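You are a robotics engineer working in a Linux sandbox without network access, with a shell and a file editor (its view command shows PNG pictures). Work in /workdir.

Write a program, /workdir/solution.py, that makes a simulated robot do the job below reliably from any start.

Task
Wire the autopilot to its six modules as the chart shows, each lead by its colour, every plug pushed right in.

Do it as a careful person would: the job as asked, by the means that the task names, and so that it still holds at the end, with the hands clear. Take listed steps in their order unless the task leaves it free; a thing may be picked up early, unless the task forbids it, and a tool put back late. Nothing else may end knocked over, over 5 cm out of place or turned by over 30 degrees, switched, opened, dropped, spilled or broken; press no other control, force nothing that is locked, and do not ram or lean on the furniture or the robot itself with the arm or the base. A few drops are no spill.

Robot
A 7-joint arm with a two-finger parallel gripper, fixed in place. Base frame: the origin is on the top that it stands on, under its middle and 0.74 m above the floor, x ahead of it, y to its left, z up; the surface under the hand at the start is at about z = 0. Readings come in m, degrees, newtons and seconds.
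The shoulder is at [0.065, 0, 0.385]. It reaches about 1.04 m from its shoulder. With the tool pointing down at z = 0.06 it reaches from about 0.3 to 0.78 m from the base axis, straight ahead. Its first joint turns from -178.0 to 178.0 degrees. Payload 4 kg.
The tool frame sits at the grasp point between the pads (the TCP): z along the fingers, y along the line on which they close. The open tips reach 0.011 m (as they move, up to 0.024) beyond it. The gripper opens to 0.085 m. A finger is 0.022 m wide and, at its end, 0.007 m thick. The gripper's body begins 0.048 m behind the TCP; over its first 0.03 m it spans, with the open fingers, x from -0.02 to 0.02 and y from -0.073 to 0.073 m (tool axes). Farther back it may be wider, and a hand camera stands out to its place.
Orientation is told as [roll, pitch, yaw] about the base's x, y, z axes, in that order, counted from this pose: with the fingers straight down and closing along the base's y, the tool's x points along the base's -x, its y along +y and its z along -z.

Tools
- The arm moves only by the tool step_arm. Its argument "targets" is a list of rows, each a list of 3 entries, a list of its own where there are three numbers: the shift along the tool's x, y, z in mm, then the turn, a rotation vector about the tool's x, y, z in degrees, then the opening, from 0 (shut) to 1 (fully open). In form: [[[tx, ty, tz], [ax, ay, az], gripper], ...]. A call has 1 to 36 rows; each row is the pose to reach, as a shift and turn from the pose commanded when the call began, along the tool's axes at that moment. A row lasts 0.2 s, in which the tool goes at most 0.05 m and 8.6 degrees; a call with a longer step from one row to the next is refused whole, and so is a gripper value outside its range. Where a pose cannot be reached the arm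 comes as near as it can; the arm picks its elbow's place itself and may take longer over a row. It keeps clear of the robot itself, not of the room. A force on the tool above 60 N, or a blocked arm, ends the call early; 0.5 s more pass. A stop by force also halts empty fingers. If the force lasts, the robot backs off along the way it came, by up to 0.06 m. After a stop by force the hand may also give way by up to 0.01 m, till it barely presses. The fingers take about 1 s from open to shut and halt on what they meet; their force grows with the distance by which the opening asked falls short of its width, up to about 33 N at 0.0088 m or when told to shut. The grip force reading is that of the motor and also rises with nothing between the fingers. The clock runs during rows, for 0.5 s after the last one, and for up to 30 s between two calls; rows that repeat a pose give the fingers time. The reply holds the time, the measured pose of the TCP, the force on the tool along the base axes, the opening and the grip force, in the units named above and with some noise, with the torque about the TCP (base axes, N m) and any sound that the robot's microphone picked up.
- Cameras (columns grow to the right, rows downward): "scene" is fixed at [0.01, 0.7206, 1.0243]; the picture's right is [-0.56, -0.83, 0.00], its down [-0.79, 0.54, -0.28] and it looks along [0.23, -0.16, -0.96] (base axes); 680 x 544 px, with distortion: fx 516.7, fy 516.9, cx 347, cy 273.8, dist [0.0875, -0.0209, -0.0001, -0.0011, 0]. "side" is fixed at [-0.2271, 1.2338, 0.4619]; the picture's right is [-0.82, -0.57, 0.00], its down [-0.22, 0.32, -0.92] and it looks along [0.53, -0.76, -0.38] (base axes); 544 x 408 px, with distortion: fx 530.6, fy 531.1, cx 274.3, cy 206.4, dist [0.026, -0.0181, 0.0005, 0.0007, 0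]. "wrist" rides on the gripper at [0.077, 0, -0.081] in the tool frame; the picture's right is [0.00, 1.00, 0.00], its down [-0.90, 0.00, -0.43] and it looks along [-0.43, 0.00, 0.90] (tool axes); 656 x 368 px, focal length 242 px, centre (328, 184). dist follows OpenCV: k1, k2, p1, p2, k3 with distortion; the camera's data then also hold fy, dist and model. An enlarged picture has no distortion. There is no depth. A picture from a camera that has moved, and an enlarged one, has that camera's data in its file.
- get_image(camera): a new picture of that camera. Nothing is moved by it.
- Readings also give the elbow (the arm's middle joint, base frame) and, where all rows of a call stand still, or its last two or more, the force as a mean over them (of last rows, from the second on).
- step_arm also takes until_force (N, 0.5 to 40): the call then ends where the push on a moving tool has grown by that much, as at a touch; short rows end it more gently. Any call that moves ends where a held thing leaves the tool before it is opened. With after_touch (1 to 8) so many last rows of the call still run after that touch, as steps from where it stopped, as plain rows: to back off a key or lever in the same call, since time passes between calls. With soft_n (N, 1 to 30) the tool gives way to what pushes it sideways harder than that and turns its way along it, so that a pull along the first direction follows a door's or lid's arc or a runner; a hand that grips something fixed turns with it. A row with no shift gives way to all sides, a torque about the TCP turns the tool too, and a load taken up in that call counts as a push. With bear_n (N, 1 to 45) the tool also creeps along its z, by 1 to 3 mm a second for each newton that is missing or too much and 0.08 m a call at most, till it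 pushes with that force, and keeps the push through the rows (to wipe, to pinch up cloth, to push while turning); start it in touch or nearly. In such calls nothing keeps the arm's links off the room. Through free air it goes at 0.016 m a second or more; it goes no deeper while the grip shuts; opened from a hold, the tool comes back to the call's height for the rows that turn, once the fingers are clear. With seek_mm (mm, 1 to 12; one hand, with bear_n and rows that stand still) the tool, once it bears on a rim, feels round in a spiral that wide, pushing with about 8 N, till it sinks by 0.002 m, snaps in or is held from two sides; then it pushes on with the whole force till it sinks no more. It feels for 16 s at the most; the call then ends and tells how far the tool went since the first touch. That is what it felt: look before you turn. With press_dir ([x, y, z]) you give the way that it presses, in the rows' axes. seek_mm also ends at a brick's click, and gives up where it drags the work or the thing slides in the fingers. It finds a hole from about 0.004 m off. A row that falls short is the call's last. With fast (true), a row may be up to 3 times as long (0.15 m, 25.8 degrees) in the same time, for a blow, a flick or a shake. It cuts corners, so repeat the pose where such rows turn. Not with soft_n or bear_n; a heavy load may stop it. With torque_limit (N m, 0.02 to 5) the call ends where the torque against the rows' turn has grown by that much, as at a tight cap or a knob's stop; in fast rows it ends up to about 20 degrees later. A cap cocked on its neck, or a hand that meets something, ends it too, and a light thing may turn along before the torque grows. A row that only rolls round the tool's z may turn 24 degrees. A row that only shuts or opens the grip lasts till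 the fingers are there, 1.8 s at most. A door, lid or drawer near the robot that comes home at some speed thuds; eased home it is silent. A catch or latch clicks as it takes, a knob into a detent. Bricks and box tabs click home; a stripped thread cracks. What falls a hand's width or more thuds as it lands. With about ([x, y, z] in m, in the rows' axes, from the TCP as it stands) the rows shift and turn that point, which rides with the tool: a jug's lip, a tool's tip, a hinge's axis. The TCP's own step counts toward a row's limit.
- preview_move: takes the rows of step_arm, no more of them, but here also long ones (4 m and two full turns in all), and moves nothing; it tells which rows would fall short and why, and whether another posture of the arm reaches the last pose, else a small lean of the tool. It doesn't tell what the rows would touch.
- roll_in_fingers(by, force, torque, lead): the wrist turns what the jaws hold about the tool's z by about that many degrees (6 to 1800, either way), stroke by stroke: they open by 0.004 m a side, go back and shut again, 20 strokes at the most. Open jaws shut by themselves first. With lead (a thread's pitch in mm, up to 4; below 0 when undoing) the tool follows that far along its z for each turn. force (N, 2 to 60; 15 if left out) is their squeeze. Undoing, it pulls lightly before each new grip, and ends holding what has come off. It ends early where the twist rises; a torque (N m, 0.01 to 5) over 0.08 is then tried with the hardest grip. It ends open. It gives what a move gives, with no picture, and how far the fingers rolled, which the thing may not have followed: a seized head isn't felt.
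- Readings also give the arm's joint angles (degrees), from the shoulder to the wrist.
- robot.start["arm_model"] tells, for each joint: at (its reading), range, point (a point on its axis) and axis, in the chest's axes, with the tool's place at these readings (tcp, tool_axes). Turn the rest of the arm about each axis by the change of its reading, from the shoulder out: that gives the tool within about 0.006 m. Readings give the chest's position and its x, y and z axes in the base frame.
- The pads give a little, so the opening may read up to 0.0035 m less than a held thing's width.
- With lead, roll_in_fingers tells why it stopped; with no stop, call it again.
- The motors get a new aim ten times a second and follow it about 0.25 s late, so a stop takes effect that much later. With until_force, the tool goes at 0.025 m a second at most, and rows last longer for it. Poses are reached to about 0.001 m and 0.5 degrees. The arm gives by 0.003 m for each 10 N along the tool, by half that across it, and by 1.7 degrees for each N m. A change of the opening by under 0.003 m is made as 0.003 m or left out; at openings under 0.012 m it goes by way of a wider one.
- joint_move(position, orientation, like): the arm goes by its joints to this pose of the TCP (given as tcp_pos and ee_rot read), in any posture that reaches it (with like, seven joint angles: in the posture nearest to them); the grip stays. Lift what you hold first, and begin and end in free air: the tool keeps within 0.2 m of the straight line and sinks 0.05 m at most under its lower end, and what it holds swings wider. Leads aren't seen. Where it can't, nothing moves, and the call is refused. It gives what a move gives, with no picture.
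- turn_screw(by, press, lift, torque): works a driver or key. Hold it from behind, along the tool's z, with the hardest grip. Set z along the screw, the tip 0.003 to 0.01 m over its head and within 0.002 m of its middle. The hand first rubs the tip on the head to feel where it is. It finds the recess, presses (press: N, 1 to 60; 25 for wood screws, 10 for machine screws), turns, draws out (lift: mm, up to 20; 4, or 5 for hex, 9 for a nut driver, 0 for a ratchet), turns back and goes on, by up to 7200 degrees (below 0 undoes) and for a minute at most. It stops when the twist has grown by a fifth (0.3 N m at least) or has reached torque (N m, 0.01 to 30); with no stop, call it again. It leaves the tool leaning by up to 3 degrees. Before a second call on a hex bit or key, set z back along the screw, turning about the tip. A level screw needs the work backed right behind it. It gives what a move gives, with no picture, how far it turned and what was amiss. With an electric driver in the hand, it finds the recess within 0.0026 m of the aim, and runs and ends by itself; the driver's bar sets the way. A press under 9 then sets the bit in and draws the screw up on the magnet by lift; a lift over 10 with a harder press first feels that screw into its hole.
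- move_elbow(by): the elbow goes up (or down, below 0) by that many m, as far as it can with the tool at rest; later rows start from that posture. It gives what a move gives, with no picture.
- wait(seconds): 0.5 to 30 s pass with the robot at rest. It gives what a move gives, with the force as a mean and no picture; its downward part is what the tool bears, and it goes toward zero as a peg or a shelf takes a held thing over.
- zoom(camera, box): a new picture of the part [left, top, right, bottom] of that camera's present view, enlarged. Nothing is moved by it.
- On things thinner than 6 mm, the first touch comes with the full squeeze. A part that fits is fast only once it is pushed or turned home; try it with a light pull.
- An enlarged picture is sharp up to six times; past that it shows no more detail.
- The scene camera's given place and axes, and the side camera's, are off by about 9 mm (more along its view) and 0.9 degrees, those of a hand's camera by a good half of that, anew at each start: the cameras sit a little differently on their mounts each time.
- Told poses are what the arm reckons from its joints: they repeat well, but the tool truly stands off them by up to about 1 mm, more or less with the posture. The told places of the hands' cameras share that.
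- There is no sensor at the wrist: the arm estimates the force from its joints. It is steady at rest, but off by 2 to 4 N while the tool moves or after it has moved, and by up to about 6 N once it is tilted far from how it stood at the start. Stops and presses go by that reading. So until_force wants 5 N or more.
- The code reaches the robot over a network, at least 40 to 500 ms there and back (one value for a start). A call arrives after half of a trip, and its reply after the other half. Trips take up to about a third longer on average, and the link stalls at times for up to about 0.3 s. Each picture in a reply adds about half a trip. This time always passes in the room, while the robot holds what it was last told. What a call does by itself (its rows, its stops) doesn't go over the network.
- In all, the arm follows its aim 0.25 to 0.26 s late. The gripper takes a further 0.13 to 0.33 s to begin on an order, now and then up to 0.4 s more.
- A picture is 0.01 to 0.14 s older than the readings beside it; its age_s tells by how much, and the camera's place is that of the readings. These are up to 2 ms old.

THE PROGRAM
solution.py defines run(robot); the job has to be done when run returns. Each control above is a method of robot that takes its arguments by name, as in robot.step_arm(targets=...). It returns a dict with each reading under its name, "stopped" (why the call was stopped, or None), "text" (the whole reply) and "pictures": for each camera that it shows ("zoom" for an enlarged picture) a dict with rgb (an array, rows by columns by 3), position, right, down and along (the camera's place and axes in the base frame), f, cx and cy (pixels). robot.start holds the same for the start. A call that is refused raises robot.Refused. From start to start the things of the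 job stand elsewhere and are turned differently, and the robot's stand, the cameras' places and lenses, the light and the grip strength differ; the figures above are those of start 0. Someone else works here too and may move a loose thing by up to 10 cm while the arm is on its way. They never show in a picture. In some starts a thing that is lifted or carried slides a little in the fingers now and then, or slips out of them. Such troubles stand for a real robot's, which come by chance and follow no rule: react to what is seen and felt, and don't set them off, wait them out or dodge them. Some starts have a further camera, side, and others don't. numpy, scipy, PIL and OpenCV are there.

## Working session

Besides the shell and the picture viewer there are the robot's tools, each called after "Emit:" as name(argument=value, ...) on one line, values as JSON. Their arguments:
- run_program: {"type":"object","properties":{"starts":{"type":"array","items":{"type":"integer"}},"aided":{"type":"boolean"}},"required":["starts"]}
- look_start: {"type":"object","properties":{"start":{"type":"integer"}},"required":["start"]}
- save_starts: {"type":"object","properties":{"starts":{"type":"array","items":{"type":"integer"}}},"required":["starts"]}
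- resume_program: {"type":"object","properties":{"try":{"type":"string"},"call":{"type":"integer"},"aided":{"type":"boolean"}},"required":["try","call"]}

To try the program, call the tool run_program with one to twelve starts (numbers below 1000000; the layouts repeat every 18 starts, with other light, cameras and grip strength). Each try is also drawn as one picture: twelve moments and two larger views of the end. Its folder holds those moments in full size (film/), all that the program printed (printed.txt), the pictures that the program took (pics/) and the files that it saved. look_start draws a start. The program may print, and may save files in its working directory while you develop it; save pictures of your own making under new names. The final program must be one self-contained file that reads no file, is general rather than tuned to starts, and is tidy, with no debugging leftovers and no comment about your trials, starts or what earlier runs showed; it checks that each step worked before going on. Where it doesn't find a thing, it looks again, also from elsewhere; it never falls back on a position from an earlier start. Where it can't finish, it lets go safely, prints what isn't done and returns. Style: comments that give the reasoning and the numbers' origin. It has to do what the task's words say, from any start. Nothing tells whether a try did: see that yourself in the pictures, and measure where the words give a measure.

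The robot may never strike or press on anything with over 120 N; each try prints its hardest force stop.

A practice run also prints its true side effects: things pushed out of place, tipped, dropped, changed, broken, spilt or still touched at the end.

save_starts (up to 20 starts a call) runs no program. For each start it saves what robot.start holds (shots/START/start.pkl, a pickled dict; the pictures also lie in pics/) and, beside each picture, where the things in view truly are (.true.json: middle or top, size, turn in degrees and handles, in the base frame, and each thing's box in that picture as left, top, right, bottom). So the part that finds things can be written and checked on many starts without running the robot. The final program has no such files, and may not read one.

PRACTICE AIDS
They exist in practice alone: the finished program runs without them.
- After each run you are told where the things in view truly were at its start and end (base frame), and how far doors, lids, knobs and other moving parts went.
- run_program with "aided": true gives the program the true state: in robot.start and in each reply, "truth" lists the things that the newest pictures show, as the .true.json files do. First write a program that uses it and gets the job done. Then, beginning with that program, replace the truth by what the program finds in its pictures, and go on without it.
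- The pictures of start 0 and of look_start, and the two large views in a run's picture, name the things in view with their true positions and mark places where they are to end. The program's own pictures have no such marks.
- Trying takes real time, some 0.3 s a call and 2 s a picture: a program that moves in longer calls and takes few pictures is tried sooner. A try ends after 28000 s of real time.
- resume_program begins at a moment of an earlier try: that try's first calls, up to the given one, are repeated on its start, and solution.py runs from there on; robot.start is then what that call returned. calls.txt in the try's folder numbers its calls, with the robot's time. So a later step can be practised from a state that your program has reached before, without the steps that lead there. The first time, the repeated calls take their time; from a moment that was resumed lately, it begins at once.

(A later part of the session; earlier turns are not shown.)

View /workdir/tmp/m.png

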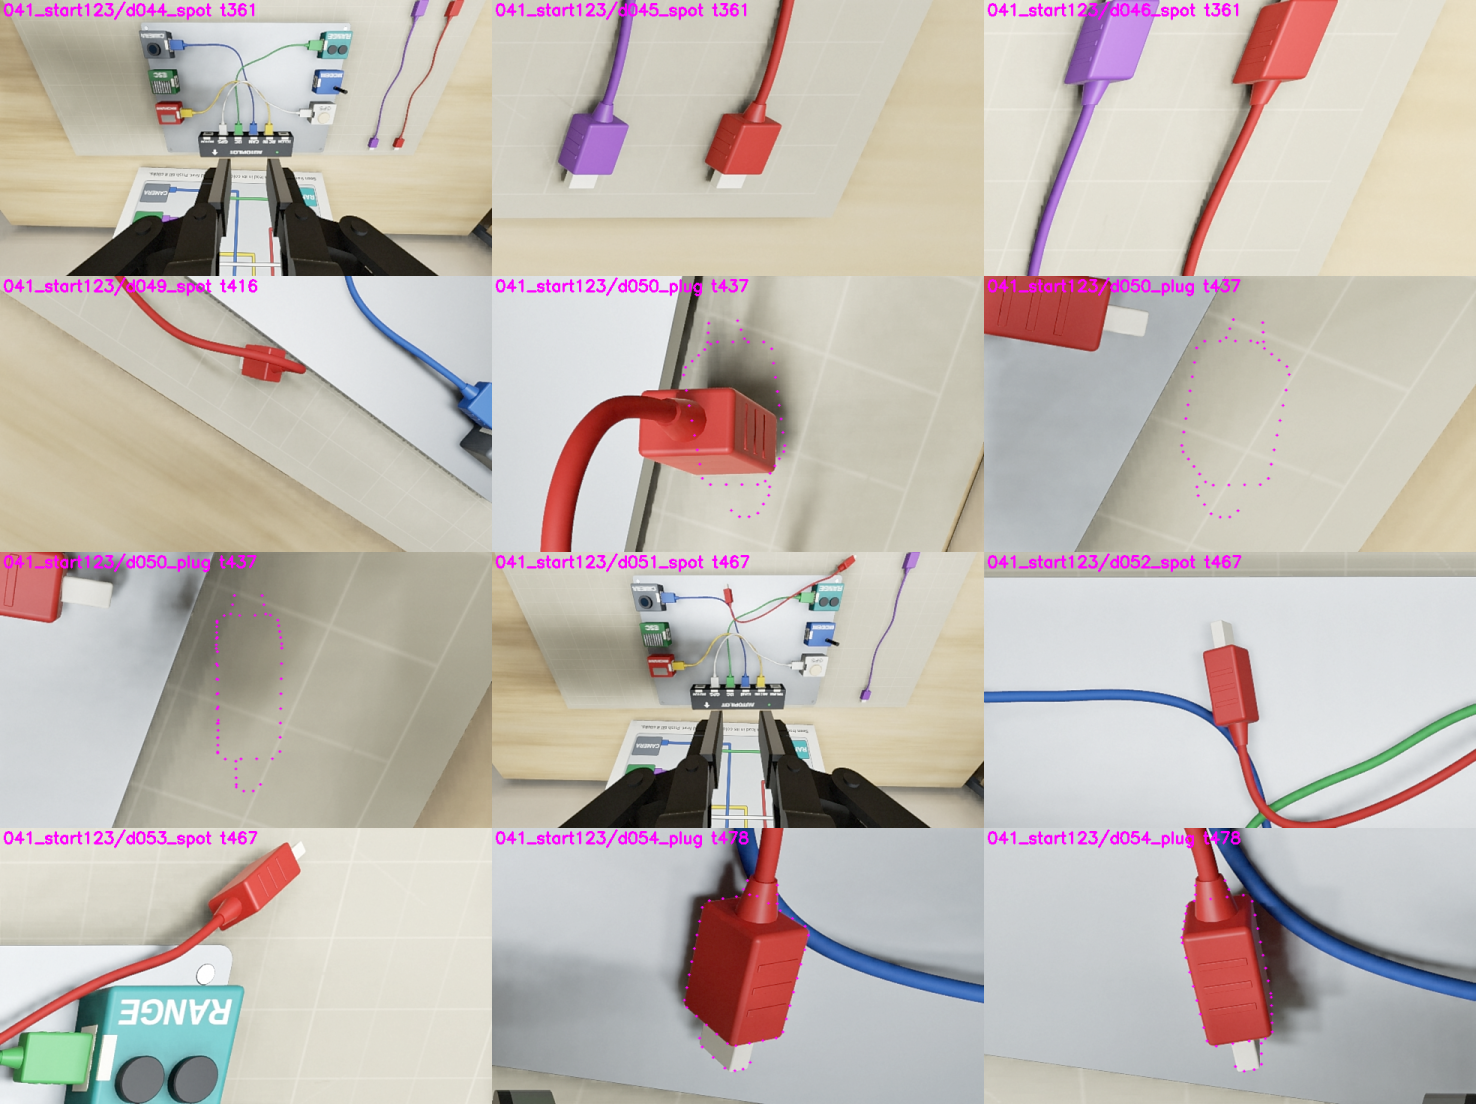

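```bash
cd /workdir && wc -l src/*.py && cat src/a_core.py src/b_rig.py
```

```text
  336 src/a_core.py
  166 src/b_rig.py
  223 src/c_plug.py
   53 src/d_chart.py
  616 src/e_job.py
 1394 total
"""Wire the autopilot to its six modules as the chart shows.

The wrist camera finds the rig, is calibrated on its sockets and reads the chart. Each
lead is then taken by one plug, draped over the plate and pushed into its port till the
latch clicks; its other plug follows into the module. Last, every plug is measured in its
socket, and any that stands out is put in again. A step that fails raises Trouble; the
lead is then laid down, and rig and plug are looked for anew.

Lengths are in millimetres and angles in degrees, in the base frame unless told otherwise.
"""
import copy
import itertools

import cv2
import numpy as np
from scipy.optimize import least_squares
from scipy.spatial.transform import Rotation

UP = np.array([0.0, 0.0, 1.0])


class Trouble(Exception):
    """A step did not work; the caller looks again or gives up."""


def vec(*numbers):
    return np.array(numbers, float)


def turn(rotvec):
    return Rotation.from_rotvec(rotvec, degrees=True).as_matrix()


def attitude(heading, lean=(0.0, 0.0)):
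    """Axes that point to a heading and are then tipped about a level axis."""
    return turn([lean[0], lean[1], 0.0]) @ turn([0.0, 0.0, heading])


def heading_and_lean(axes):
    hinge = np.cross(UP, axes[:, 2])
    sine = np.linalg.norm(hinge)
    lean = hinge / max(sine, 1e-9) * np.degrees(np.arctan2(sine, axes[2, 2]))
    return bearing((turn(-lean) @ axes)[:, 0]), lean[:2]


def bearing(v):
    return float(np.degrees(np.arctan2(v[1], v[0])))


def wrap(angle):
    return (angle + 180.0) % 360.0 - 180.0


def ramp(x, zero, one):
    return np.clip((x - zero) / (one - zero), 0.0, 1.0)


class Pose:
    """A place with three axes (the columns of `axes`)."""

    def __init__(self, place, axes):
        self.place, self.axes = np.array(place, float), np.array(axes, float)

    def at(self, points):
        return np.asarray(points, float) @ self.axes.T + self.place

    def local(self, points):
        return (np.asarray(points, float) - self.place) @ self.axes

    def inverse(self):
        return Pose(-self.place @ self.axes, self.axes.T)

    def __mul__(self, other):
        return Pose(self.at(other.place), self.axes @ other.axes)

    def shifted(self, x=0.0, y=0.0, z=0.0):
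        return Pose(self.at([x, y, z]), self.axes)

    def raised(self, by):
        return Pose(self.place + by * UP, self.axes)

    @property
    def rotvec(self):
        return Rotation.from_matrix(self.axes).as_rotvec(degrees=True)

    @property
    def heading(self):
        return bearing(self.axes[:, 0])

    @property
    def upright(self):
        return Pose(self.place, attitude(self.heading))

    @property
    def tilt(self):
        return float(np.degrees(np.arccos(np.clip(self.axes[2, 2], -1, 1))))


# ------------------------------------------------------------------ the arm

# The "hand" frame is the tool frame turned so that x points away from the wrist
# camera and z up along the fingers: with a plug in the grip, x is its nose.
TOOL_IN_HAND = np.diag([-1.0, 1.0, -1.0])
FULL_OPENING = 85.0
TIP = 24.0            # nearly shut finger tips reach this far past the TCP
ROW_DEGREES = 8.0     # just under the 8.6 degrees that a row may turn
MAX_ROWS = 36
GIVE = 0.65           # mm by which the hand yields to each newton across the tool


class Arm:
    def __init__(self, robot):
        self.robot = robot
        self.reading = robot.start
        self.opening = min(FULL_OPENING, self.width)
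        self.commanded, self.arrivals = self.pose, 1
        model = robot.start["arm_model"]
        joints = 1000 * np.array(model["point"])
        self.shoulder = 1000 * np.array(robot.start["chest position"]) + joints[1]
        self.hand_length = np.linalg.norm(1000 * np.array(model["tcp"]) - joints[5])
        # 8 mm short of the stretched arm leaves the elbow bent by about 17 degrees.
        self.span = (np.linalg.norm(joints[3] - joints[1])
                     + np.linalg.norm(joints[5] - joints[3]) - 8.0)

    @property
    def pose(self):
        rpy = Rotation.from_euler("xyz", self.reading["ee_rot"], degrees=True)
        return Pose(1000 * np.array(self.reading["tcp_pos"]), rpy.as_matrix())

    @property
    def width(self):
        return 1000 * self.reading["grip_width"]

    @property
    def force(self):
        return np.array(self.reading.get("mean force", self.reading["contact_force"]))

    def step(self, rows, **options):
        """One call through the hand poses `rows`. False if it was ended early."""
        start = self.commanded
        steps = [start.inverse() * row for row in rows]
        targets = [[(TOOL_IN_HAND @ step.place).tolist(), (TOOL_IN_HAND @ step.rotvec).tolist(),
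                    self.opening / FULL_OPENING] for step in steps]
        self.reading = self.robot.step_arm(targets=targets, **options)
        # Rows count from the commanded pose, which no reply gives, so it is reckoned here.
        stopped, miss = self.reading["stopped"], rows[-1].inverse() * self.pose
        if stopped and "row's line" in stopped and len(rows) > 1:
            k = min(range(1, len(rows)), key=lambda i: np.linalg.norm(rows[i].place - self.pose.place))
            line = rows[k].place - rows[k - 1].place
            share = (self.pose.place - rows[k].place) @ line / max(line @ line, 1e-9)
            self.commanded = Pose(rows[k].place + share * line, rows[k].axes)
        elif stopped:
            self.commanded, self.arrivals = self.pose, 0
        elif np.linalg.norm(self.force) > 4.5:
            self.commanded = rows[-1]
        else:
            # Free arrivals scatter about it by some 0.4 mm and 0.2 degrees: their running
            # mean keeps it true, and starts afresh after one that is far out.
            near = np.linalg.norm(miss.place) < 2.0 and np.linalg.norm(miss.rotvec) < 1.2
            self.arrivals = min(self.arrivals + 1, 5) if near else 1
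            self.commanded = rows[-1] * Pose(miss.place / self.arrivals, turn(miss.rotvec / self.arrivals))
        return not stopped

    def grip(self, opening):
        self.opening = opening
        self.step([self.commanded])
        return self.width

    def bear(self, rows, way, **options):
        """Push along `way` through the rows and ease off again. True if something clicked."""
        sprung = self.step(rows, press_dir=(TOOL_IN_HAND @ (way @ self.commanded.axes)).tolist(), **options)
        heard = str(self.reading.get("heard"))
        if sprung:
            # A push that is stopped takes its load off by itself.
            back = GIVE * max(-self.force @ way - 3.0, 0.0) * way
            self.step([Pose(self.commanded.place - back, self.commanded.axes)])
        self.commanded, self.arrivals = self.pose, 0
        return "snap" in heard + str(self.reading.get("heard"))

    def reaches(self, pose):
        wrist = pose.at([0, 0, self.hand_length]) - self.shoulder
        return np.linalg.norm(wrist) <= self.span

    def within_reach(self, pose, about=(0.0, 0.0, 0.0)):
        """A hand pose, leant towards the shoulder about one of its points as far as need be."""
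        pivot = pose.at(about)
        out = pivot - self.shoulder
        hinge = vec(out[1], -out[0], 0.0) / np.hypot(out[0], out[1])
        for lean in np.arange(0.0, 50.0, 0.5):
            leaning = Pose(pivot, turn(lean * hinge) @ pose.axes).shifted(*-np.array(about))
            if self.reaches(leaning):
                break
        return leaning

    def _winding(self, place, heading, near):
        """The heading against the bearing from the shoulder, as the last joint feels it."""
        return near + wrap(heading - bearing(place - self.shoulder) - near)

    def rows(self, goals, pace):
        """Short steps through some poses, turning the way that the last joint allows."""
        start = self.commanded
        place, (heading, lean) = start.place, heading_and_lean(start.axes)
        # The last joint reads about 180 + winding, so windings from -360 to 0 are in
        # its range; the elbow's swing adds some 25 degrees at either end.
        winding = self._winding(place, heading, self.reading["joint angles"][6] - 180.0)
        rows = []
        for goal in goals:
            to_heading, to_lean = heading_and_lean(goal.axes)
            to_winding = self._winding(goal.place, to_heading, winding)
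            spare = 20.0 if abs(to_winding - winding) < 60.0 else 0.0
            if not -360.0 - spare < to_winding < spare:
                to_winding = self._winding(goal.place, to_heading, -180.0)
            swing = to_winding - winding + wrap(
                bearing(goal.place - self.shoulder) - bearing(place - self.shoulder))
            count = int(max(np.linalg.norm(goal.place - place) / pace,
                            np.hypot(swing, np.linalg.norm(to_lean - lean)) / ROW_DEGREES)) + 1
            for t in np.arange(1, count + 1) / count:
                rows.append(Pose(place + t * (goal.place - place),
                                 attitude(heading + t * swing, lean + t * (to_lean - lean))))
            place, heading, lean, winding = goal.place, to_heading, to_lean, to_winding
        return rows

    def move(self, *goals, pace=40.0, opening=None, **options):
        """Go through the poses, `pace` mm a row. False if a force or a block ended it."""
        if opening is not None:
            self.opening = opening
        rows = self.rows(goals, pace)
        while rows:
            # A row's turn is a rotation vector, which is unambiguous below half a turn.
            count = np.cumprod([np.linalg.norm((self.commanded.inverse() * row).rotvec) < 170
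                                for row in rows[:MAX_ROWS]]).sum()
            if not self.step(rows[:count], **options):
                return False
            rows = rows[count:]
        return True

    def go(self, *goals, **options):
        """A move through free air, which has to arrive."""
        for path, tolerance in ((goals, 2.5), (goals[-1:], 8.0)):
            if not self.move(*path, **options):
                raise Trouble("the arm was stopped: %s" % self.reading["stopped"])
            if np.linalg.norm(self.pose.place - goals[-1].place) < tolerance:
                return
        raise Trouble("the arm fell short of its goal")


# ------------------------------------------------------------------ pictures

CAMERA = vec(-77.0, 0.0, 81.0)   # the wrist camera in the hand frame


class View:
    """A picture with its camera; `mount` corrects the told place and axes."""

    def __init__(self, picture, mount=None):
        self.rgb = np.asarray(picture["rgb"], np.float32)
        self.told = Pose(1000 * np.array(picture["position"]),
                         np.c_[picture["right"], picture["down"], picture["along"]])
        self.focal = vec(picture["f"], picture.get("fy", picture["f"]))
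        self.centre = vec(picture["cx"], picture["cy"])
        self.dist = picture.get("dist")
        self.mount(np.zeros(6) if mount is None else mount)

    def mount(self, error):
        self.camera = self.told * Pose(error[:3], turn(error[3:]))
        return self

    def project(self, points):
        q = self.camera.local(points)
        xy = q[..., :2] / np.maximum(q[..., 2:], 1e-3)
        if self.dist is not None:
            # Only the radial terms matter here, and they only hold inside the picture.
            r2 = np.minimum((xy ** 2).sum(-1, keepdims=True), 1.5)
            xy = xy * (1 + self.dist[0] * r2 + self.dist[1] * r2 ** 2)
        return xy * self.focal + self.centre

    def shows(self, points, margin=0.0):
        uv, size = self.project(points), self.rgb.shape[1::-1]
        return ((uv >= margin) & (uv <= np.array(size) - 1 - margin)).all(-1)

    def sample(self, points, image=None):
        """The picture at a two-dimensional array of points in the room."""
        uv = np.clip(self.project(points), -1e4, 1e4).astype(np.float32)
        return cv2.remap(self.rgb if image is None else image, uv, None, cv2.INTER_LINEAR)

    def on_level(self, pixel, z):
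        """Where the ray of a pixel meets a level plane."""
        ray = self.camera.axes @ vec(*(pixel - self.centre) / self.focal, 1.0)
        return self.camera.place + ray * (z - self.camera.place[2]) / ray[2]

    def pixels_per_mm(self, point):
        return self.focal[0] / max(self.camera.local(point)[2], 50.0)

    def around(self, point, radius):
        """The part of the picture within some mm of a point; it is quicker to work on."""
        half = int(radius * self.pixels_per_mm(point)) + 8
        u, v = np.clip(self.project(point), 0, self.rgb.shape[1::-1]).astype(int)
        left, top = max(u - half, 0), max(v - half, 0)
        part = copy.copy(self)
        part.rgb, part.centre = self.rgb[top:v + half, left:u + half], self.centre - [left, top]
        return part


def grid(pose, xs, ys):
    """Points of a pose's x-y plane, with x along the columns and y along the rows."""
    x, y = np.meshgrid(xs, ys)
    return pose.at(np.dstack([x, y, np.zeros_like(x)]))


class Eye:
    """The wrist camera, with the error of its mount once that has been measured."""

    def __init__(self, robot, arm):
        self.robot, self.arm = robot, arm
        self.error = np.zeros(6)
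        first = View(robot.start["pictures"]["wrist"])
        self.whole = first
        self.in_hand = arm.pose.inverse() * first.told

    def hand(self, view):
        """The hand's pose for a picture; the camera's data are steadier than the readings."""
        return view.told * self.in_hand.inverse()

    def look(self, camera="wrist"):
        picture = self.robot.get_image(camera=camera)["pictures"][camera]
        return View(picture, self.error if camera == "wrist" else None)

    def zoom(self, point, across):
        """An enlargement about a point, some `across` mm wide there."""
        self.whole.told = self.arm.pose * self.in_hand
        self.whole.mount(self.error)
        size = np.array(self.whole.rgb.shape[1::-1], float)
        share = np.clip(across * self.whole.pixels_per_mm(point) / size[0], 1 / 6, 1.0)
        corner = np.clip(self.whole.project(point) - share * size / 2, 0, size - share * size)
        box = [int(round(v)) for v in (*corner, *(corner + share * size))]
        return View(self.robot.zoom(camera="wrist", box=box)["pictures"]["zoom"], self.error)


# ------------------------------------------------------------------ colours

# Hue (middle, half width) and the saturation from which a colour counts; the
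# wooden top has hue 38 and saturation 0.5, so yellow has to be stricter.
HUES = {"red": (0, 16, 0.45), "yellow": (50, 10, 0.6), "green": (125, 32, 0.3),
        "teal": (177, 18, 0.3), "blue": (220, 22, 0.4), "purple": (280, 26, 0.3)}


def hsv(rgb):
    return cv2.split(cv2.cvtColor(np.ascontiguousarray(rgb / 255, np.float32), cv2.COLOR_RGB2HSV))


def colour_map(rgb, name):
    """How much each pixel looks like a named colour, from 0 to 1."""
    hue, saturation, value = hsv(rgb)
    if name == "dark":
        return ramp(value, 0.42, 0.28) * ramp(value, 0.0, 0.02)
    if name == "white":
        return ramp(saturation, 0.36, 0.26) * ramp(value, 0.15, 0.3)
    if name == "grey":
        return ramp(saturation, 0.2, 0.1) * ramp(value, 0.3, 0.45)
    middle, half, least = HUES[name]
    return (ramp(np.abs(wrap(hue - middle)), half + 5, half - 3)
            * ramp(saturation, least - 0.08, least + 0.08) * ramp(value, 0.04, 0.1))


# ------------------------------------------------------------------ the rig

# The rig's own dimensions, triangulated from wrist pictures. Its frame: x towards
# the autopilot, y to the left, z = 0 at the height of the sockets.
PLATE_Z, MAT_Z, TABLE_Z = -13.5, -21.8, -27.8
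PORTS = ["TELEM", "RC IN", "CAM", "I2C", "GPS port", "MOTOR"]
MODULES = {"GPS": (45, 1), "MODEM": (-10, 1), "RANGE": (-65, 1),
           "RECEIVER": (45, -1), "ESC": (-10, -1), "CAMERA": (-65, -1)}
# A socket's pose: the middle of its mouth, x pointing in.
SOCKETS = {name: Pose([86.8, 72.6 - 29.04 * k, 0], attitude(0)) for k, name in enumerate(PORTS)}
SOCKETS.update({name: Pose([x, 117.6 * side, 0], attitude(90 * side))
                for name, (x, side) in MODULES.items()})
# What the rig looks like from above, in groups: how many mm they may stray, and coloured points.
RIG_LOOKS = [(0, [("red", 45, -139, 12), ("green", -10, -139, 12), ("blue", -10, 139, 12), ("teal", -65, 139, 12)]),
             (0, [("dark", 110, y, 12) for y in (-75, -50, -25, 0, 25, 50, 75)] + [("dark", -65, -139, 12)]
              + [("grey", x, y, 12) for x in (-70, 55) for y in (-80, 0, 80)]
              + [("grey", 105, y, 12) for y in (-130, 130)])]
SOCKET_HEIGHT = 30.0   # over the robot's top; only a first guess, it is measured later


def search_rig(views, looks, middle, half, headings, cell):
    """The rig's pose that best explains some pictures, and a score up to 1.

    A point counts if any picture shows its colour. The groups' scores are multiplied,
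    so that all of them have to be there.
    """
    steps, rim = np.arange(-half - 350, half + 350, cell), int(350 / cell)
    inner, box, maps = len(steps) - 2 * rim, int(30 / cell) | 1, {}
    for stray, group in looks:
        for name, z in {(name, z) for name, _, _, z in group}:
            level = grid(Pose([*middle[:2], SOCKET_HEIGHT + z], np.eye(3)), steps, steps)
            seen = np.max([cv2.blur(colour_map(view.sample(level), name), (box, box)) for view in views], 0)
            maps[name, z] = cv2.dilate(seen, np.ones((int(2 * stray / cell) | 1,) * 2))
    tried = []
    for heading in headings:
        axes, score = attitude(heading), 1.0
        for _, group in looks:
            corners = np.rint(np.array([look[1:] for look in group]) @ axes.T / cell).astype(int) + rim
            score = score * np.mean([maps[name, z][j:j + inner, i:i + inner]
                                     for (name, _, _, z), (i, j, _) in zip(group, corners)], 0)
        j, i = np.unravel_index(score.argmax(), score.shape)
        place = [middle[0] + steps[i + rim], middle[1] + steps[j + rim], SOCKET_HEIGHT]
        tried.append((Pose(place, axes), max(float(score[j, i]), 0.0) ** (1 / len(looks))))
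    return max(tried, key=lambda t: t[1])


def find_socket(view, socket, radius):
    """The pixel of a socket's middle, by matching its face seen square on, or None.

    The socket may be `radius` mm off on the table.
    """
    sight = socket.local(view.camera.place)
    if -sight[0] < 0.25 * np.linalg.norm(sight) or not view.shows(socket.place):
        return None
    cell = 0.2
    # A pale bezel round a grey chamfer of 11.7 x 6.2 mm and a black hole of 10.3 x 4.8 mm.
    xs, ys = np.arange(-35, 36) * cell, np.arange(-27, 28) * cell

    def box(width, height):
        return np.outer(ramp(height / 2 - np.abs(ys), -cell / 2, cell / 2),
                        ramp(width / 2 - np.abs(xs), -cell / 2, cell / 2))

    pattern = (1 - 0.45 * box(11.7, 6.2) - 0.55 * box(10.3, 4.8)).astype(np.float32)
    face = Pose(socket.place, socket.axes[:, [1, 2, 0]])
    # Seen steeply, a small shift on the table is a large one up or down the face.
    n, m = int(radius / cell), int(radius / cell * max(1.0, -sight[2] / sight[0]))
    seen = view.sample(grid(face, np.arange(-35 - n, 36 + n) * cell,
                            np.arange(-27 - m, 28 + m) * cell)).mean(2)
    match = cv2.matchTemplate(seen, cv2.GaussianBlur(pattern, (0, 0), 1.0), cv2.TM_CCOEFF_NORMED)
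    j, i = np.unravel_index(match.argmax(), match.shape)
    if match[j, i] < 0.92 or not (0 < i < 2 * n and 0 < j < 2 * m):
        return None

    def summit(a, b, c):
        return 0.5 * (a - c) / min(a - 2 * b + c, -1e-9)

    found = face.at([(i - n + summit(*match[j, i - 1:i + 2])) * cell,
                     (j - m + summit(*match[j - 1:j + 2, i])) * cell, 0])
    return view.project(found) if view.shows(found, 8) else None


def sightings(view, rig, radius):
    found = {name: find_socket(view, rig * socket, radius) for name, socket in SOCKETS.items()}
    return {name: pixel for name, pixel in found.items() if pixel is not None}


def misfit(view, points, pixels):
    """How far, in mm, points lie off the rays of their pixels."""
    return ((view.project(points) - pixels) / view.focal * view.camera.local(points)[:, 2:]).ravel()


SEAM = vec(-11.0, 0.0, -12.0)   # where the shut fingers meet, on the camera's side


def find_seam(view, hand):
    """The pixel of SEAM, or None: the black pads make a stripe 1.5 mm wide between grey fingers."""
    face = hand * Pose(SEAM, np.eye(3)[:, [1, 2, 0]])
    across = view.sample(grid(face, np.arange(-52, 53) * 0.1, np.arange(-3, 4))).mean((0, 2))
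    pattern = (np.abs(np.arange(-22, 23)) > 7).astype(np.float32)
    match = cv2.matchTemplate(across[None], pattern[None], cv2.TM_CCOEFF_NORMED)[0]
    return view.project(face.at([0.1 * (match.argmax() - 30), 0, 0])) if match.max() > 0.8 else None


def adjust(shots, rig, error, height=None, seam=None):
    """Fit the rig's pose and the camera's mount to sockets seen from several poses.

    Each picture may be shifted a little, as the arm truly stands off its told pose.
    `height` is the sockets' as felt; `seam` is a picture, the seam's place and its pixel.
    """
    def residuals(x):
        pose = Pose(x[6:9], attitude(x[9]))
        # Each term is divided by its expected error; the mount's is from the robot's data.
        out = [x[:3] / [4.0, 4.0, 8.0], x[3:6] / 0.6, (x[6:10] - guess) / [30, 30, 10, 5], x[10:] / 0.3]
        if height is not None:
            out.append([(x[8] - height) / 0.2])
        if seam is not None:
            out.append(misfit(seam[0].mount(x[:6]), seam[1][None], seam[2])[:1] / 0.07)
        for k, (view, seen) in enumerate(shots):
            points = pose.at([SOCKETS[name].place for name in seen]) + x[10 + 3 * k:13 + 3 * k]
            out.append(misfit(view.mount(x[:6]), points, np.array(list(seen.values()))) / 0.15)
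        return np.concatenate(out)

    guess = vec(*rig.place, rig.heading)
    fit = least_squares(residuals, np.r_[error, guess, np.zeros(3 * len(shots))], loss="soft_l1")
    return Pose(fit.x[6:9], attitude(fit.x[9])), fit.x[:6]


def readjust(shots, rig):
    """Fit only the rig's place on the table to sockets seen with a known mount."""
    def moved(x):
        return Pose(rig.place + vec(x[0], x[1], 0.0), attitude(rig.heading + x[2]))

    def residuals(x):
        return np.concatenate([x / [10, 10, 1]] + [
            misfit(view, moved(x).at([SOCKETS[name].place for name in seen]),
                   np.array(list(seen.values()))) / 0.3 for view, seen in shots])

    return moved(least_squares(residuals, np.zeros(3), loss="soft_l1").x)
```

```bash
cd /workdir && sed -n 1,420p src/e_job.py
```

```text
# ------------------------------------------------------------------ getting about

# Heights are those of the TCP over the sockets.
OVER_ALL = 110.0        # the tips clear the whole rig
HANGING = 300.0         # a whole lead, 250 mm long, does
ANTENNA = vec(-2.0, 150.0, 48.0)
RIG_SCORE = 0.42        # with its shadows and labels the rig scores 0.55 to 0.8
OPEN = 22.0             # 4 mm of play on either side of a plug, and 3 mm to the next one


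class Bench:
    """What is known of the work place, and the ways through it."""

    def __init__(self, robot):
        self.robot = robot
        self.arm = Arm(robot)
        self.eye = Eye(robot, self.arm)
        self.level = SOCKET_HEIGHT
        self.calibrated = False
        self.rig = None
        self.chart = None

    def socket(self, name):
        return self.rig * SOCKETS[name]

    def above(self, place, heading, height):
        """A hand pose over a place, clear of the robot, the antenna and the chart."""
        out = (place - self.arm.shoulder)[:2]
        place = vec(*self.arm.shoulder[:2] + out * max(1.0, 280.0 / np.linalg.norm(out)), 0.0)
        if self.rig is not None and np.hypot(*(self.rig.local(place) - ANTENNA)[:2]) < 70.0:
            height = max(height, ANTENNA[2] + TIP + 10.0)
        if self.chart is not None:
            x, y, _ = self.chart.local(place)
            if x < 300.0 and abs(y) < CHART_HALF_WIDTH + 100.0:
                # The 45 mm leave room for the camera, if that is turned to the sheet.
                height = max(height, min((x + 45.0) / np.tan(np.radians(CHART_LEAN)), CHART_TOP + 45.0))
        return self.arm.within_reach(Pose(place + (self.level + height) * UP, attitude(heading)))

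    def travel(self, goal, opening=OPEN):
        """Up, across and down."""
        here = self.arm.pose
        heights = [max(pose.place[2] - self.level, OVER_ALL) for pose in (here, goal)]
        path = [self.above(here.place, here.heading, heights[0])]
        if np.linalg.norm(goal.place - here.place) > 400.0:
            # Half way the straight line might pass too near the robot.
            path.append(self.above((here.place + goal.place) / 2, goal.heading, max(heights)))
        path.append(self.above(goal.place, goal.heading, heights[1]))
        self.arm.go(*path, goal, opening=opening)

    def over_rig(self, x, y, height, heading=0.0):
        return self.above(self.rig.at([x, y, 0]), self.rig.heading + heading, height)

    def rig_guesses(self):
        """Where the rig may be: where it was, or where the cameras show it from here or all round."""
        if self.rig is not None:
            yield self.rig
        for about in (None, 0, 45, 90, -45, -90):
            if about is not None:
                # High up and near the robot, neither the chart nor a wall is in the way.
                self.travel(self.above(self.arm.shoulder + attitude(about) @ vec(330, 0, 0), about, 380.0))
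            guess, score = search_rig([self.eye.look("scene"), self.eye.look()], SCENE_LOOKS,
                                      vec(300, 0, 0), 700, np.arange(0, 360, 4), 6.0)
            log("guess", pr(guess), score)  # DBG
            if score > RIG_SCORE:
                yield guess

    def find_rig(self):
        for guess in self.rig_guesses():
            # At this height the tips also clear the chart.
            self.travel(self.above(guess.at([-20, 0, 0]), guess.heading, CHART_TOP + 45.0))
            rig, score = search_rig([self.eye.look()], RIG_LOOKS, guess.place, 150,
                                    guess.heading + np.arange(-30, 31), 3.0)
            log("coarse", pr(rig), score)  # DBG
            if score < RIG_SCORE:
                continue
            # This search is good to some 5 mm and 3 degrees; within that nothing has moved.
            if (self.calibrated and np.linalg.norm((rig.place - self.rig.place)[:2]) < 8.0
                    and abs(wrap(rig.heading - self.rig.heading)) < 4.5):
                return
            self.rig = Pose([*rig.place[:2], self.level], rig.axes)
            if self.survey():
                return
        raise Trouble("the rig is nowhere to be seen")

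    def survey(self):
        """Measure the rig by its sockets and, the first time, the camera's mount with it.

        Near and far pictures part the mount's turn from its shift, wide apart ones give
        its roll, and a quarter turn of the hand parts it from the rig's own place.
        """
        side = 1 if self.arm.reading["joint angles"][6] < 0 else -1
        shots = []
        for x, y, height, heading, middle in ((30, 0, 220, 0, (87, 0)), (90, 75, 75, 0, (87, 40)),
                                              (90, -75, 75, 0, (87, -40)), (15, 0, 60, 0, (87, 0)),
                                              (-10, 95 * side, 85, 90 * side, (-10, 117 * side))):
            self.arm.go(self.over_rig(x, y, height, heading), opening=45.0)
            view = self.eye.zoom(self.rig.at([*middle, 0]), 200)
            # The ports are 29 mm apart, so a search of 13 mm can't take one for the next.
            seen = sightings(view, self.rig, 13.0)
            if not (shots or self.calibrated or len(seen) >= 4):
                return False    # the hand goes no lower over something that may not be the rig
            if seen:
                shots.append((view, seen))
                if self.calibrated:
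                    self.rig = readjust(shots, self.rig)
                else:
                    self.rig, self.eye.error = adjust(shots, self.rig, self.eye.error)
            log(list(seen), pr(self.rig), self.eye.error)  # DBG
        if self.calibrated:
            return bool(shots)
        if len(shots) < 4 or shots[-1][0] is not view:
            return False
        self.level = self.feel_plate() - PLATE_Z
        self.rig, self.eye.error = adjust(shots, self.rig, self.eye.error, self.level)
        # The fingers' seam ties the camera to the grip, sideways, where it matters most.
        self.arm.grip(0.0)
        view = self.eye.zoom(self.arm.pose.at(SEAM), 50)
        hand = self.eye.hand(view)
        pixel = find_seam(view, hand)
        dump("seam", view=vd(view), hand=pd(hand), read=pd(self.arm.pose))  # DBG
        log("seam", pixel is not None and misfit(view, hand.at(SEAM)[None], pixel), self.eye.error)  # DBG
        if pixel is not None:
            self.rig, self.eye.error = adjust(shots, self.rig, self.eye.error, self.level,
                                              (view, hand.at(SEAM), pixel))
        log("rig", pr(self.rig), self.eye.error, self.level)  # DBG
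        self.calibrated = True
        return True

    def feel_plate(self):
        """The plate's height by touch, which pictures give only to a centimetre."""
        over = Pose(self.rig.at([0, 0, PLATE_Z + TIP + 20]), attitude(self.arm.pose.heading))
        self.arm.go(over.raised(60), over, opening=20.0)
        if self.arm.move(over.raised(-45), pace=1.0, until_force=5):
            raise Trouble("the plate was not felt")
        height = self.arm.pose.place[2] - TIP
        self.arm.go(over.raised(30))
        return height

    def read_wiring(self):
        for x, y, height in ((170, 0, 320), (140, 60, 350), (140, -60, 350), (90, 0, 400)):
            self.travel(self.over_rig(x, y, height), opening=FULL_OPENING)
            view = self.eye.look()
            foot = find_chart(view, self.rig)
            wiring = read_chart(view, foot)
            log("chart", pr(self.rig.inverse() * foot), wiring and list(wiring.values()))  # DBG
            dump("chart", view=vd(view), rig=pd(self.rig))  # DBG
            if wiring:
                self.chart = foot
                return wiring
        raise Trouble("the chart can't be read")


# ------------------------------------------------------------------ the job

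# The plug in the hand's frame. The tips stay 1.3 mm above its underside, and the
# fingers' front edge 4 mm behind the body's, clear of the socket.
GRIP = Pose([5.0, 0.0, -20.3], np.eye(3))
PINCH = Pose([22.0, 0.0, -20.0], np.eye(3))   # the same when held by the cable behind its cone
PUSH = 16.0             # newtons: the latch takes about 11, and the plate slides from about 25
LOW = 45.0              # a height at which a held plug clears the modules
IN_SIGHT = [-34, 0, 22]  # with the nose here, the camera sees its socket just beyond it
SURE = 0.35             # in an enlargement a plug's likeness is up to 0.7, bare plate's up to 0.3


def inward(name):
    """1 if the middle of the plate is to a socket's left, else -1."""
    return np.sign(SOCKETS[name].local([0, 0, 0])[1])


class Job(Bench):
    def __init__(self, robot):
        super().__init__(robot)
        self.wiring = {}      # socket -> the colour that belongs in it
        self.seated = set()   # sockets whose plug is home
        self.lying = {}       # colour -> where a loose plug of it was left
        self.missed = []      # places at which a plug could not be gripped
        self.held = None      # the pose of the plug in the hand

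    def home(self, name):
        """The pose of a plug that is right in."""
        return self.socket(name).shifted(-BODY[0])

    def begun(self, name, plug):
        """Whether a plug's nose is in a socket."""
        x, y, z = self.socket(name).local(plug.at([NOSE_TIP, 0, 0]))
        return 1.0 < x < 10.0 and np.hypot(y, z) < 3.0

    def in_socket(self, plug):
        return any(self.begun(name, plug) for name in SOCKETS)

    def on_plate(self, points):
        x, y, _ = np.moveaxis(self.rig.local(points), -1, 0)
        return (abs(x - 20) < 115) & (abs(y) < 165)

    def parking(self, colour):
        """Where a lead's free end is laid: on the mat behind the plate, in reach of its port."""
        port = next(name for name in PORTS if self.wiring[name] == colour)
        return self.socket(port) * Pose([-220, 88 * inward(port), 0], attitude(180 - 33 * inward(port)))

    # ---- finding a plug

    def spot(self, view, colour, place, half):
        """Plugs in a picture, on the mat or the plate and outside what stands there."""
        steps = np.arange(-half, half, 1.25)
        points = grid(Pose(place, np.eye(3)), steps, steps)
        points[..., 2] = self.level + np.where(self.on_plate(points), PLATE_Z, MAT_Z) + 2 * BODY[2]
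        x, y, _ = np.moveaxis(self.rig.local(points), -1, 0)
        taken = (abs(x - 110) < 28) & (abs(y) < 96) | (abs(x + 10) < 80) & (abs(abs(y) - 139) < 26)
        # The mat, and the 130 mm round it to which a lead may have been moved or may reach.
        taken |= (abs(x + 35) > 295) | (abs(y) > 480)
        x, y, _ = np.moveaxis(self.chart.local(points), -1, 0)
        taken |= (x > -10) & (abs(y) < CHART_HALF_WIDTH + 10)
        for name in self.seated:
            if self.wiring[name] == colour:
                taken |= np.linalg.norm((points - self.home(name).place)[..., :2], axis=-1) < 13
        found = spot_plugs(view, colour, points, ~taken)
        log("spot", colour, half, [(round(s, 2), pr(self.rig.inverse() * p).round()) for s, p in found if s > 0.1])  # DBG
        dump("spot", view=vd(view), colour=colour, place=place, half=half, rig=pd(self.rig), chart=pd(self.chart), seated=set(self.seated))  # DBG
        return found

    def spot_near(self, colour, place, across):
        place = vec(*place[:2], self.level + MAT_Z + BODY[2])
        found = self.spot(self.eye.zoom(place, across), colour, place, across / 2)
        return [(score, plug) for score, plug in found if score > 0.25]

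    def misses(self, plug):
        return sum(np.linalg.norm(plug.place - place) < 15.0 for place in self.missed)

    def awkwardness(self, plug):
        """Leaning the hand is bad, and so is crowding the rig, the robot or the chart."""
        out = np.linalg.norm((plug.place - self.arm.shoulder)[:2])
        x, y, _ = self.chart.local(plug.place)
        by_chart = max(0.0, x + 45.0) if abs(y) < CHART_HALF_WIDTH + 100.0 else 0.0
        return (max(0.0, out - 700.0) ** 2 / 50 + 3 * max(0.0, 330.0 - out) + 5 * by_chart
                + 30 * self.on_plate(plug.place) + 3 * max(0.0, plug.tilt - 12.0)
                + 100 * self.misses(plug) + 0.03 * abs(wrap(plug.heading - self.rig.heading)))

    def hints(self, colour, count):
        """Poses at which loose plugs of a colour are seen; there are `count` of them."""
        left = self.lying.pop(colour, None)
        if left is not None and self.in_socket(left):
            yield left
        if left is not None:
            self.travel(self.above(left.at([40, 0, 0]), left.heading, OVER_ALL))
            yield from (plug for _, plug in self.spot_near(colour, left.place, 260)[:1])
        for x, y, heading in ((10, 0, 0), (-60, 0, 0), (0, 220, 0), (0, -220, 0), (-100, 0, 180)):
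            self.travel(self.over_rig(x, y, 250.0, heading))
            found = []
            for score, plug in self.spot(self.eye.look(), colour, self.rig.at([x, y, 0]), 480):
                if score > 0.1 and sum(seen[0] > SURE for seen in found) < count:
                    found += [near for near in self.spot_near(colour, plug.place, 150)
                              if all(np.linalg.norm(near[1].place - seen[1].place) > 10 for seen in found)]
            found.sort(key=lambda seen: self.awkwardness(seen[1]) + 1000 * max(0.0, SURE - seen[0]))
            yield from (plug for _, plug in found)

    def measure(self, colour, guess):
        """A plug's exact pose from two close pictures, or None; a third may stand in for one."""
        poses = [self.above(guess.upright.at([10, side, 0]), guess.heading, 55.0) for side in (55, -55, 0)]
        poses[:2] = sorted(poses[:2], key=lambda pose: np.linalg.norm(pose.place - self.arm.pose.place))
        views, plug = [], None
        for pose, go in zip(poses, (self.travel, self.arm.go, self.arm.go)):
            if plug is None:
                go(pose)
                views.append(self.eye.zoom(guess.place, 80))
                if len(views) > 1:
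                    plug = triangulate_plug(views, guess, colour, self.in_socket(guess))
        dump("plug", views=[vd(v) for v in views], colour=colour, guess=pd(guess), plug=pd(plug or guess))  # DBG
        if plug is None:
            return None
        log("plug", colour, pr(self.rig.inverse() * plug), plug.tilt)  # DBG
        # The pictures give its height to about 1 mm; what it rests on gives it better.
        ray = plug.place - np.mean([view.camera.place for view in views], 0)
        for ground in (self.level + MAT_Z, self.level + PLATE_Z):
            if abs(ground - underside(plug)) < 2.2:
                return Pose(plug.place + ray * (ground - underside(plug)) / ray[2], plug.axes)
        return plug

    def locate(self, colour, count):
        for hint in self.hints(colour, count):
            plug = self.measure(colour, hint)
            if plug is not None and not any(self.begun(name, plug) for name in self.seated):
                return plug
        raise Trouble("no loose %s plug is to be seen" % colour)

    # ---- taking and leaving a plug

    def grounded(self, hand, width, ground):
        """A hand pose, drawn back so that no finger tip at that width is under the ground."""
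        lowest = min(hand.at([x, y * (width / 2 + 7), -TIP])[2] for x in (-11, 11) for y in (-1, 1))
        return hand.shifted(z=max(0.0, ground - lowest) / hand.axes[2, 2])

    def close_on(self, plug, hand, opening, expected):
        """Lower the open fingers to a pose by a plug and shut them: the width and pose held.

        A leaning hand meets the ground with one finger first. The arm's give keeps that one
        down as it closes, with 1.5 mm to spare at the width expected, so that the other one
        is as low as it can be. Where something stops the fingers sooner, they shut there.
        """
        arm = self.arm
        hand = self.grounded(hand, expected, underside(plug) - 1.5)
        self.missed.append(plug.place)
        arm.go(hand.shifted(z=50), hand.shifted(z=22), opening=opening, pace=25.0)
        if arm.move(hand.shifted(z=3), pace=4.0, until_force=8):
            arm.move(hand, pace=3.0)
        elif hand.local(arm.pose.place)[2] > 6.0:
            raise Trouble("there is no room for the fingers beside the plug")
        held = arm.pose.inverse() * plug
        width = arm.grip(0.0)
        log("grip", width, "lean", hand.tilt, pr(held), arm.force)  # DBG
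        return width, Pose(held.place * [1, 0, 1], turn(held.rotvec * [1, 1, 0]))

    def gripping(self, plug):
        """The hand's pose for a plug; on the plate the tips stay above the cables there."""
        held = GRIP.raised(-2.0 * self.on_plate(plug.place))
        return self.arm.within_reach(plug * held.inverse(), held.place)

    def pick(self, plug):
        """Grip a plug by its sides."""
        width, held = self.close_on(plug, self.gripping(plug), OPEN, 2 * BODY[1])
        # Held askew by a leaning hand, the 14 mm body reads up to 2 mm wider.
        if not 12.0 < width < 16.5:
            raise Trouble("the fingers did not close on the plug's sides")
        self.held, self.missed = held, []

    def pinch(self, plug):
        """Grip a plug by its cable, which works at any lean or roll."""
        cable = Pose(plug.at([-PINCH.place[0], 0, 0]), attitude(plug.heading))
        hand = self.arm.within_reach(cable.raised(-PINCH.place[2] - 1.0), [0, 0, PINCH.place[2]])
        width, held = self.close_on(plug, hand, 14.0, 0.0)
        # The pads sink round the cable, which then reads 1.1 to 2.4 mm.
        if not 0.6 < width < 7.0:
            raise Trouble("the fingers did not close on the cable")
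        self.held, self.missed = Pose(PINCH.place, held.axes), []

    def tip_over(self, plug):
        """Topple a plug that lies on its side, with a finger that rises as it sweeps across."""
        hand = plug.upright.raised(underside(plug) + BODY[1] + TIP - plug.place[2])
        side = -1 if plug.axes[:, 2] @ hand.axes[:, 1] > 0 else 1
        self.missed.append(plug.place)
        self.arm.go(hand.raised(40), hand.raised(15), opening=OPEN, pace=25.0)
        if self.arm.move(hand, pace=4.0, until_force=8):
            self.arm.move(hand.shifted(0, 19 * side, 6), pace=3.0, until_force=8)

    def rake_in(self, plug):
        """Draw a plug nearer with the shut fingers, by less than the 53 mm to the next lead."""
        out = attitude(bearing(plug.place - self.arm.shoulder))[:, 0]
        tips = Pose(plug.at([-8, 0, 0]) + 27 * out, attitude(plug.heading))
        start, end = (self.grounded(self.arm.within_reach(
            Pose(tips.place - way * out, tips.axes).raised(TIP - BODY[2]), [0, 0, -TIP]), 0.0, underside(plug) + 1.0)
            for way in (0.0, 45.0))
        self.missed.append(plug.place)
        self.arm.go(start.shifted(z=50), start.shifted(z=20), opening=0.0, pace=25.0)
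        if self.arm.move(start, pace=4.0, until_force=8):
            self.arm.move(end, pace=5.0, until_force=12)

    def way_to_take(self, plug):
        """The best way of dealing with a loose plug that has not just failed."""
        skew = (plug.inverse() * self.gripping(plug)).tilt
        on_plate = self.on_plate(plug.place)
        if plug.tilt > (28.0 if on_plate else 40.0):
            # Following the plug, the gripper's knuckles would come down on the modules.
            has_room = not on_plate and self.arm.reaches(plug.upright.raised(TIP))
            ways = [self.tip_over, self.pinch] if has_room else [self.pinch]
        elif skew > 10.0:
            # At the edge of the arm's reach the fingers don't lie flat on a plug's sides, and
            # leaning by over 23 degrees the higher one passes over a cable too.
            ways = [self.pinch, self.rake_in] if skew < 23.0 else [self.rake_in]
        else:
            ways = [self.pick, self.pinch]
        return ways[self.misses(plug) % len(ways)]

    def let_go(self):
        self.held = None
        self.arm.grip(max(OPEN, self.arm.width + 4.0))
        here = self.arm.pose
        self.arm.move(here.shifted(z=12), here.shifted(z=45), pace=15.0)

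    def put_down(self, colour, alone):
        """Lay down whatever is held, so that the lead can be taken up afresh from the free mat.

        A loose lead has its other end there already; else this end is carried there.
        """
        arm = self.arm
        if self.held is not None:
            self.lying[colour] = arm.pose * self.held
        if self.held is not None and arm.width > 0.6 and not self.in_socket(self.lying[colour]):
            self.lying[colour] = parking = self.parking(colour)
            here = arm.pose
            low = self.above(here.place, here.heading, LOW)
            arm.move(low, pace=15.0)
            if not alone:
                low = self.above(parking.at([-self.held.place[0], 0, 0]), parking.heading, LOW)
                arm.move(low, pace=5.0, until_force=12)
            arm.move(arm.commanded.raised(TABLE_Z + TIP - LOW), pace=4.0, until_force=5)
        self.let_go()

    # ---- carrying and plugging

    def nose(self, name):
        """Where the held plug's tip is in a socket's frame; at home x is 7 mm."""
        return self.socket(name).local((self.arm.pose * self.held).at([NOSE_TIP, 0, 0]))

    def aimed(self, name, nose, pitch=0.0):
        """The hand's pose that puts the tip there, in line with the socket or pitched down."""
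        tip = self.held.shifted(NOSE_TIP)
        return self.arm.within_reach(self.socket(name) * Pose(nose, turn([0, pitch, 0])) * tip.inverse(), tip.place)

    def drape(self, end, slant):
        """Lift a whole lead and take the hand to `end` with the lead trailing at a slant behind it."""
        here = self.arm.pose
        # Moving back over the lead while rising peels it off without dragging it.
        self.arm.go(*(self.above(here.at([-back, 0, 0]), here.heading, height)
                      for back, height in ((5, 40), (30, 110), (90, 200), (130, HANGING))), pace=30.0)
        # The far plug is set down and then drawn forward, which topples it flat. It hangs
        # turned by as much as the held one is rolled, so the hand turns that much back.
        line = Pose(end.place, attitude(end.heading + slant))
        path = [self.above(line.at([-back, 0, 0]), line.heading - self.held.rotvec[0], height)
                for back, height in ((170, HANGING), (170, 225), (120, 185), (60, 135), (18, 95))]
```

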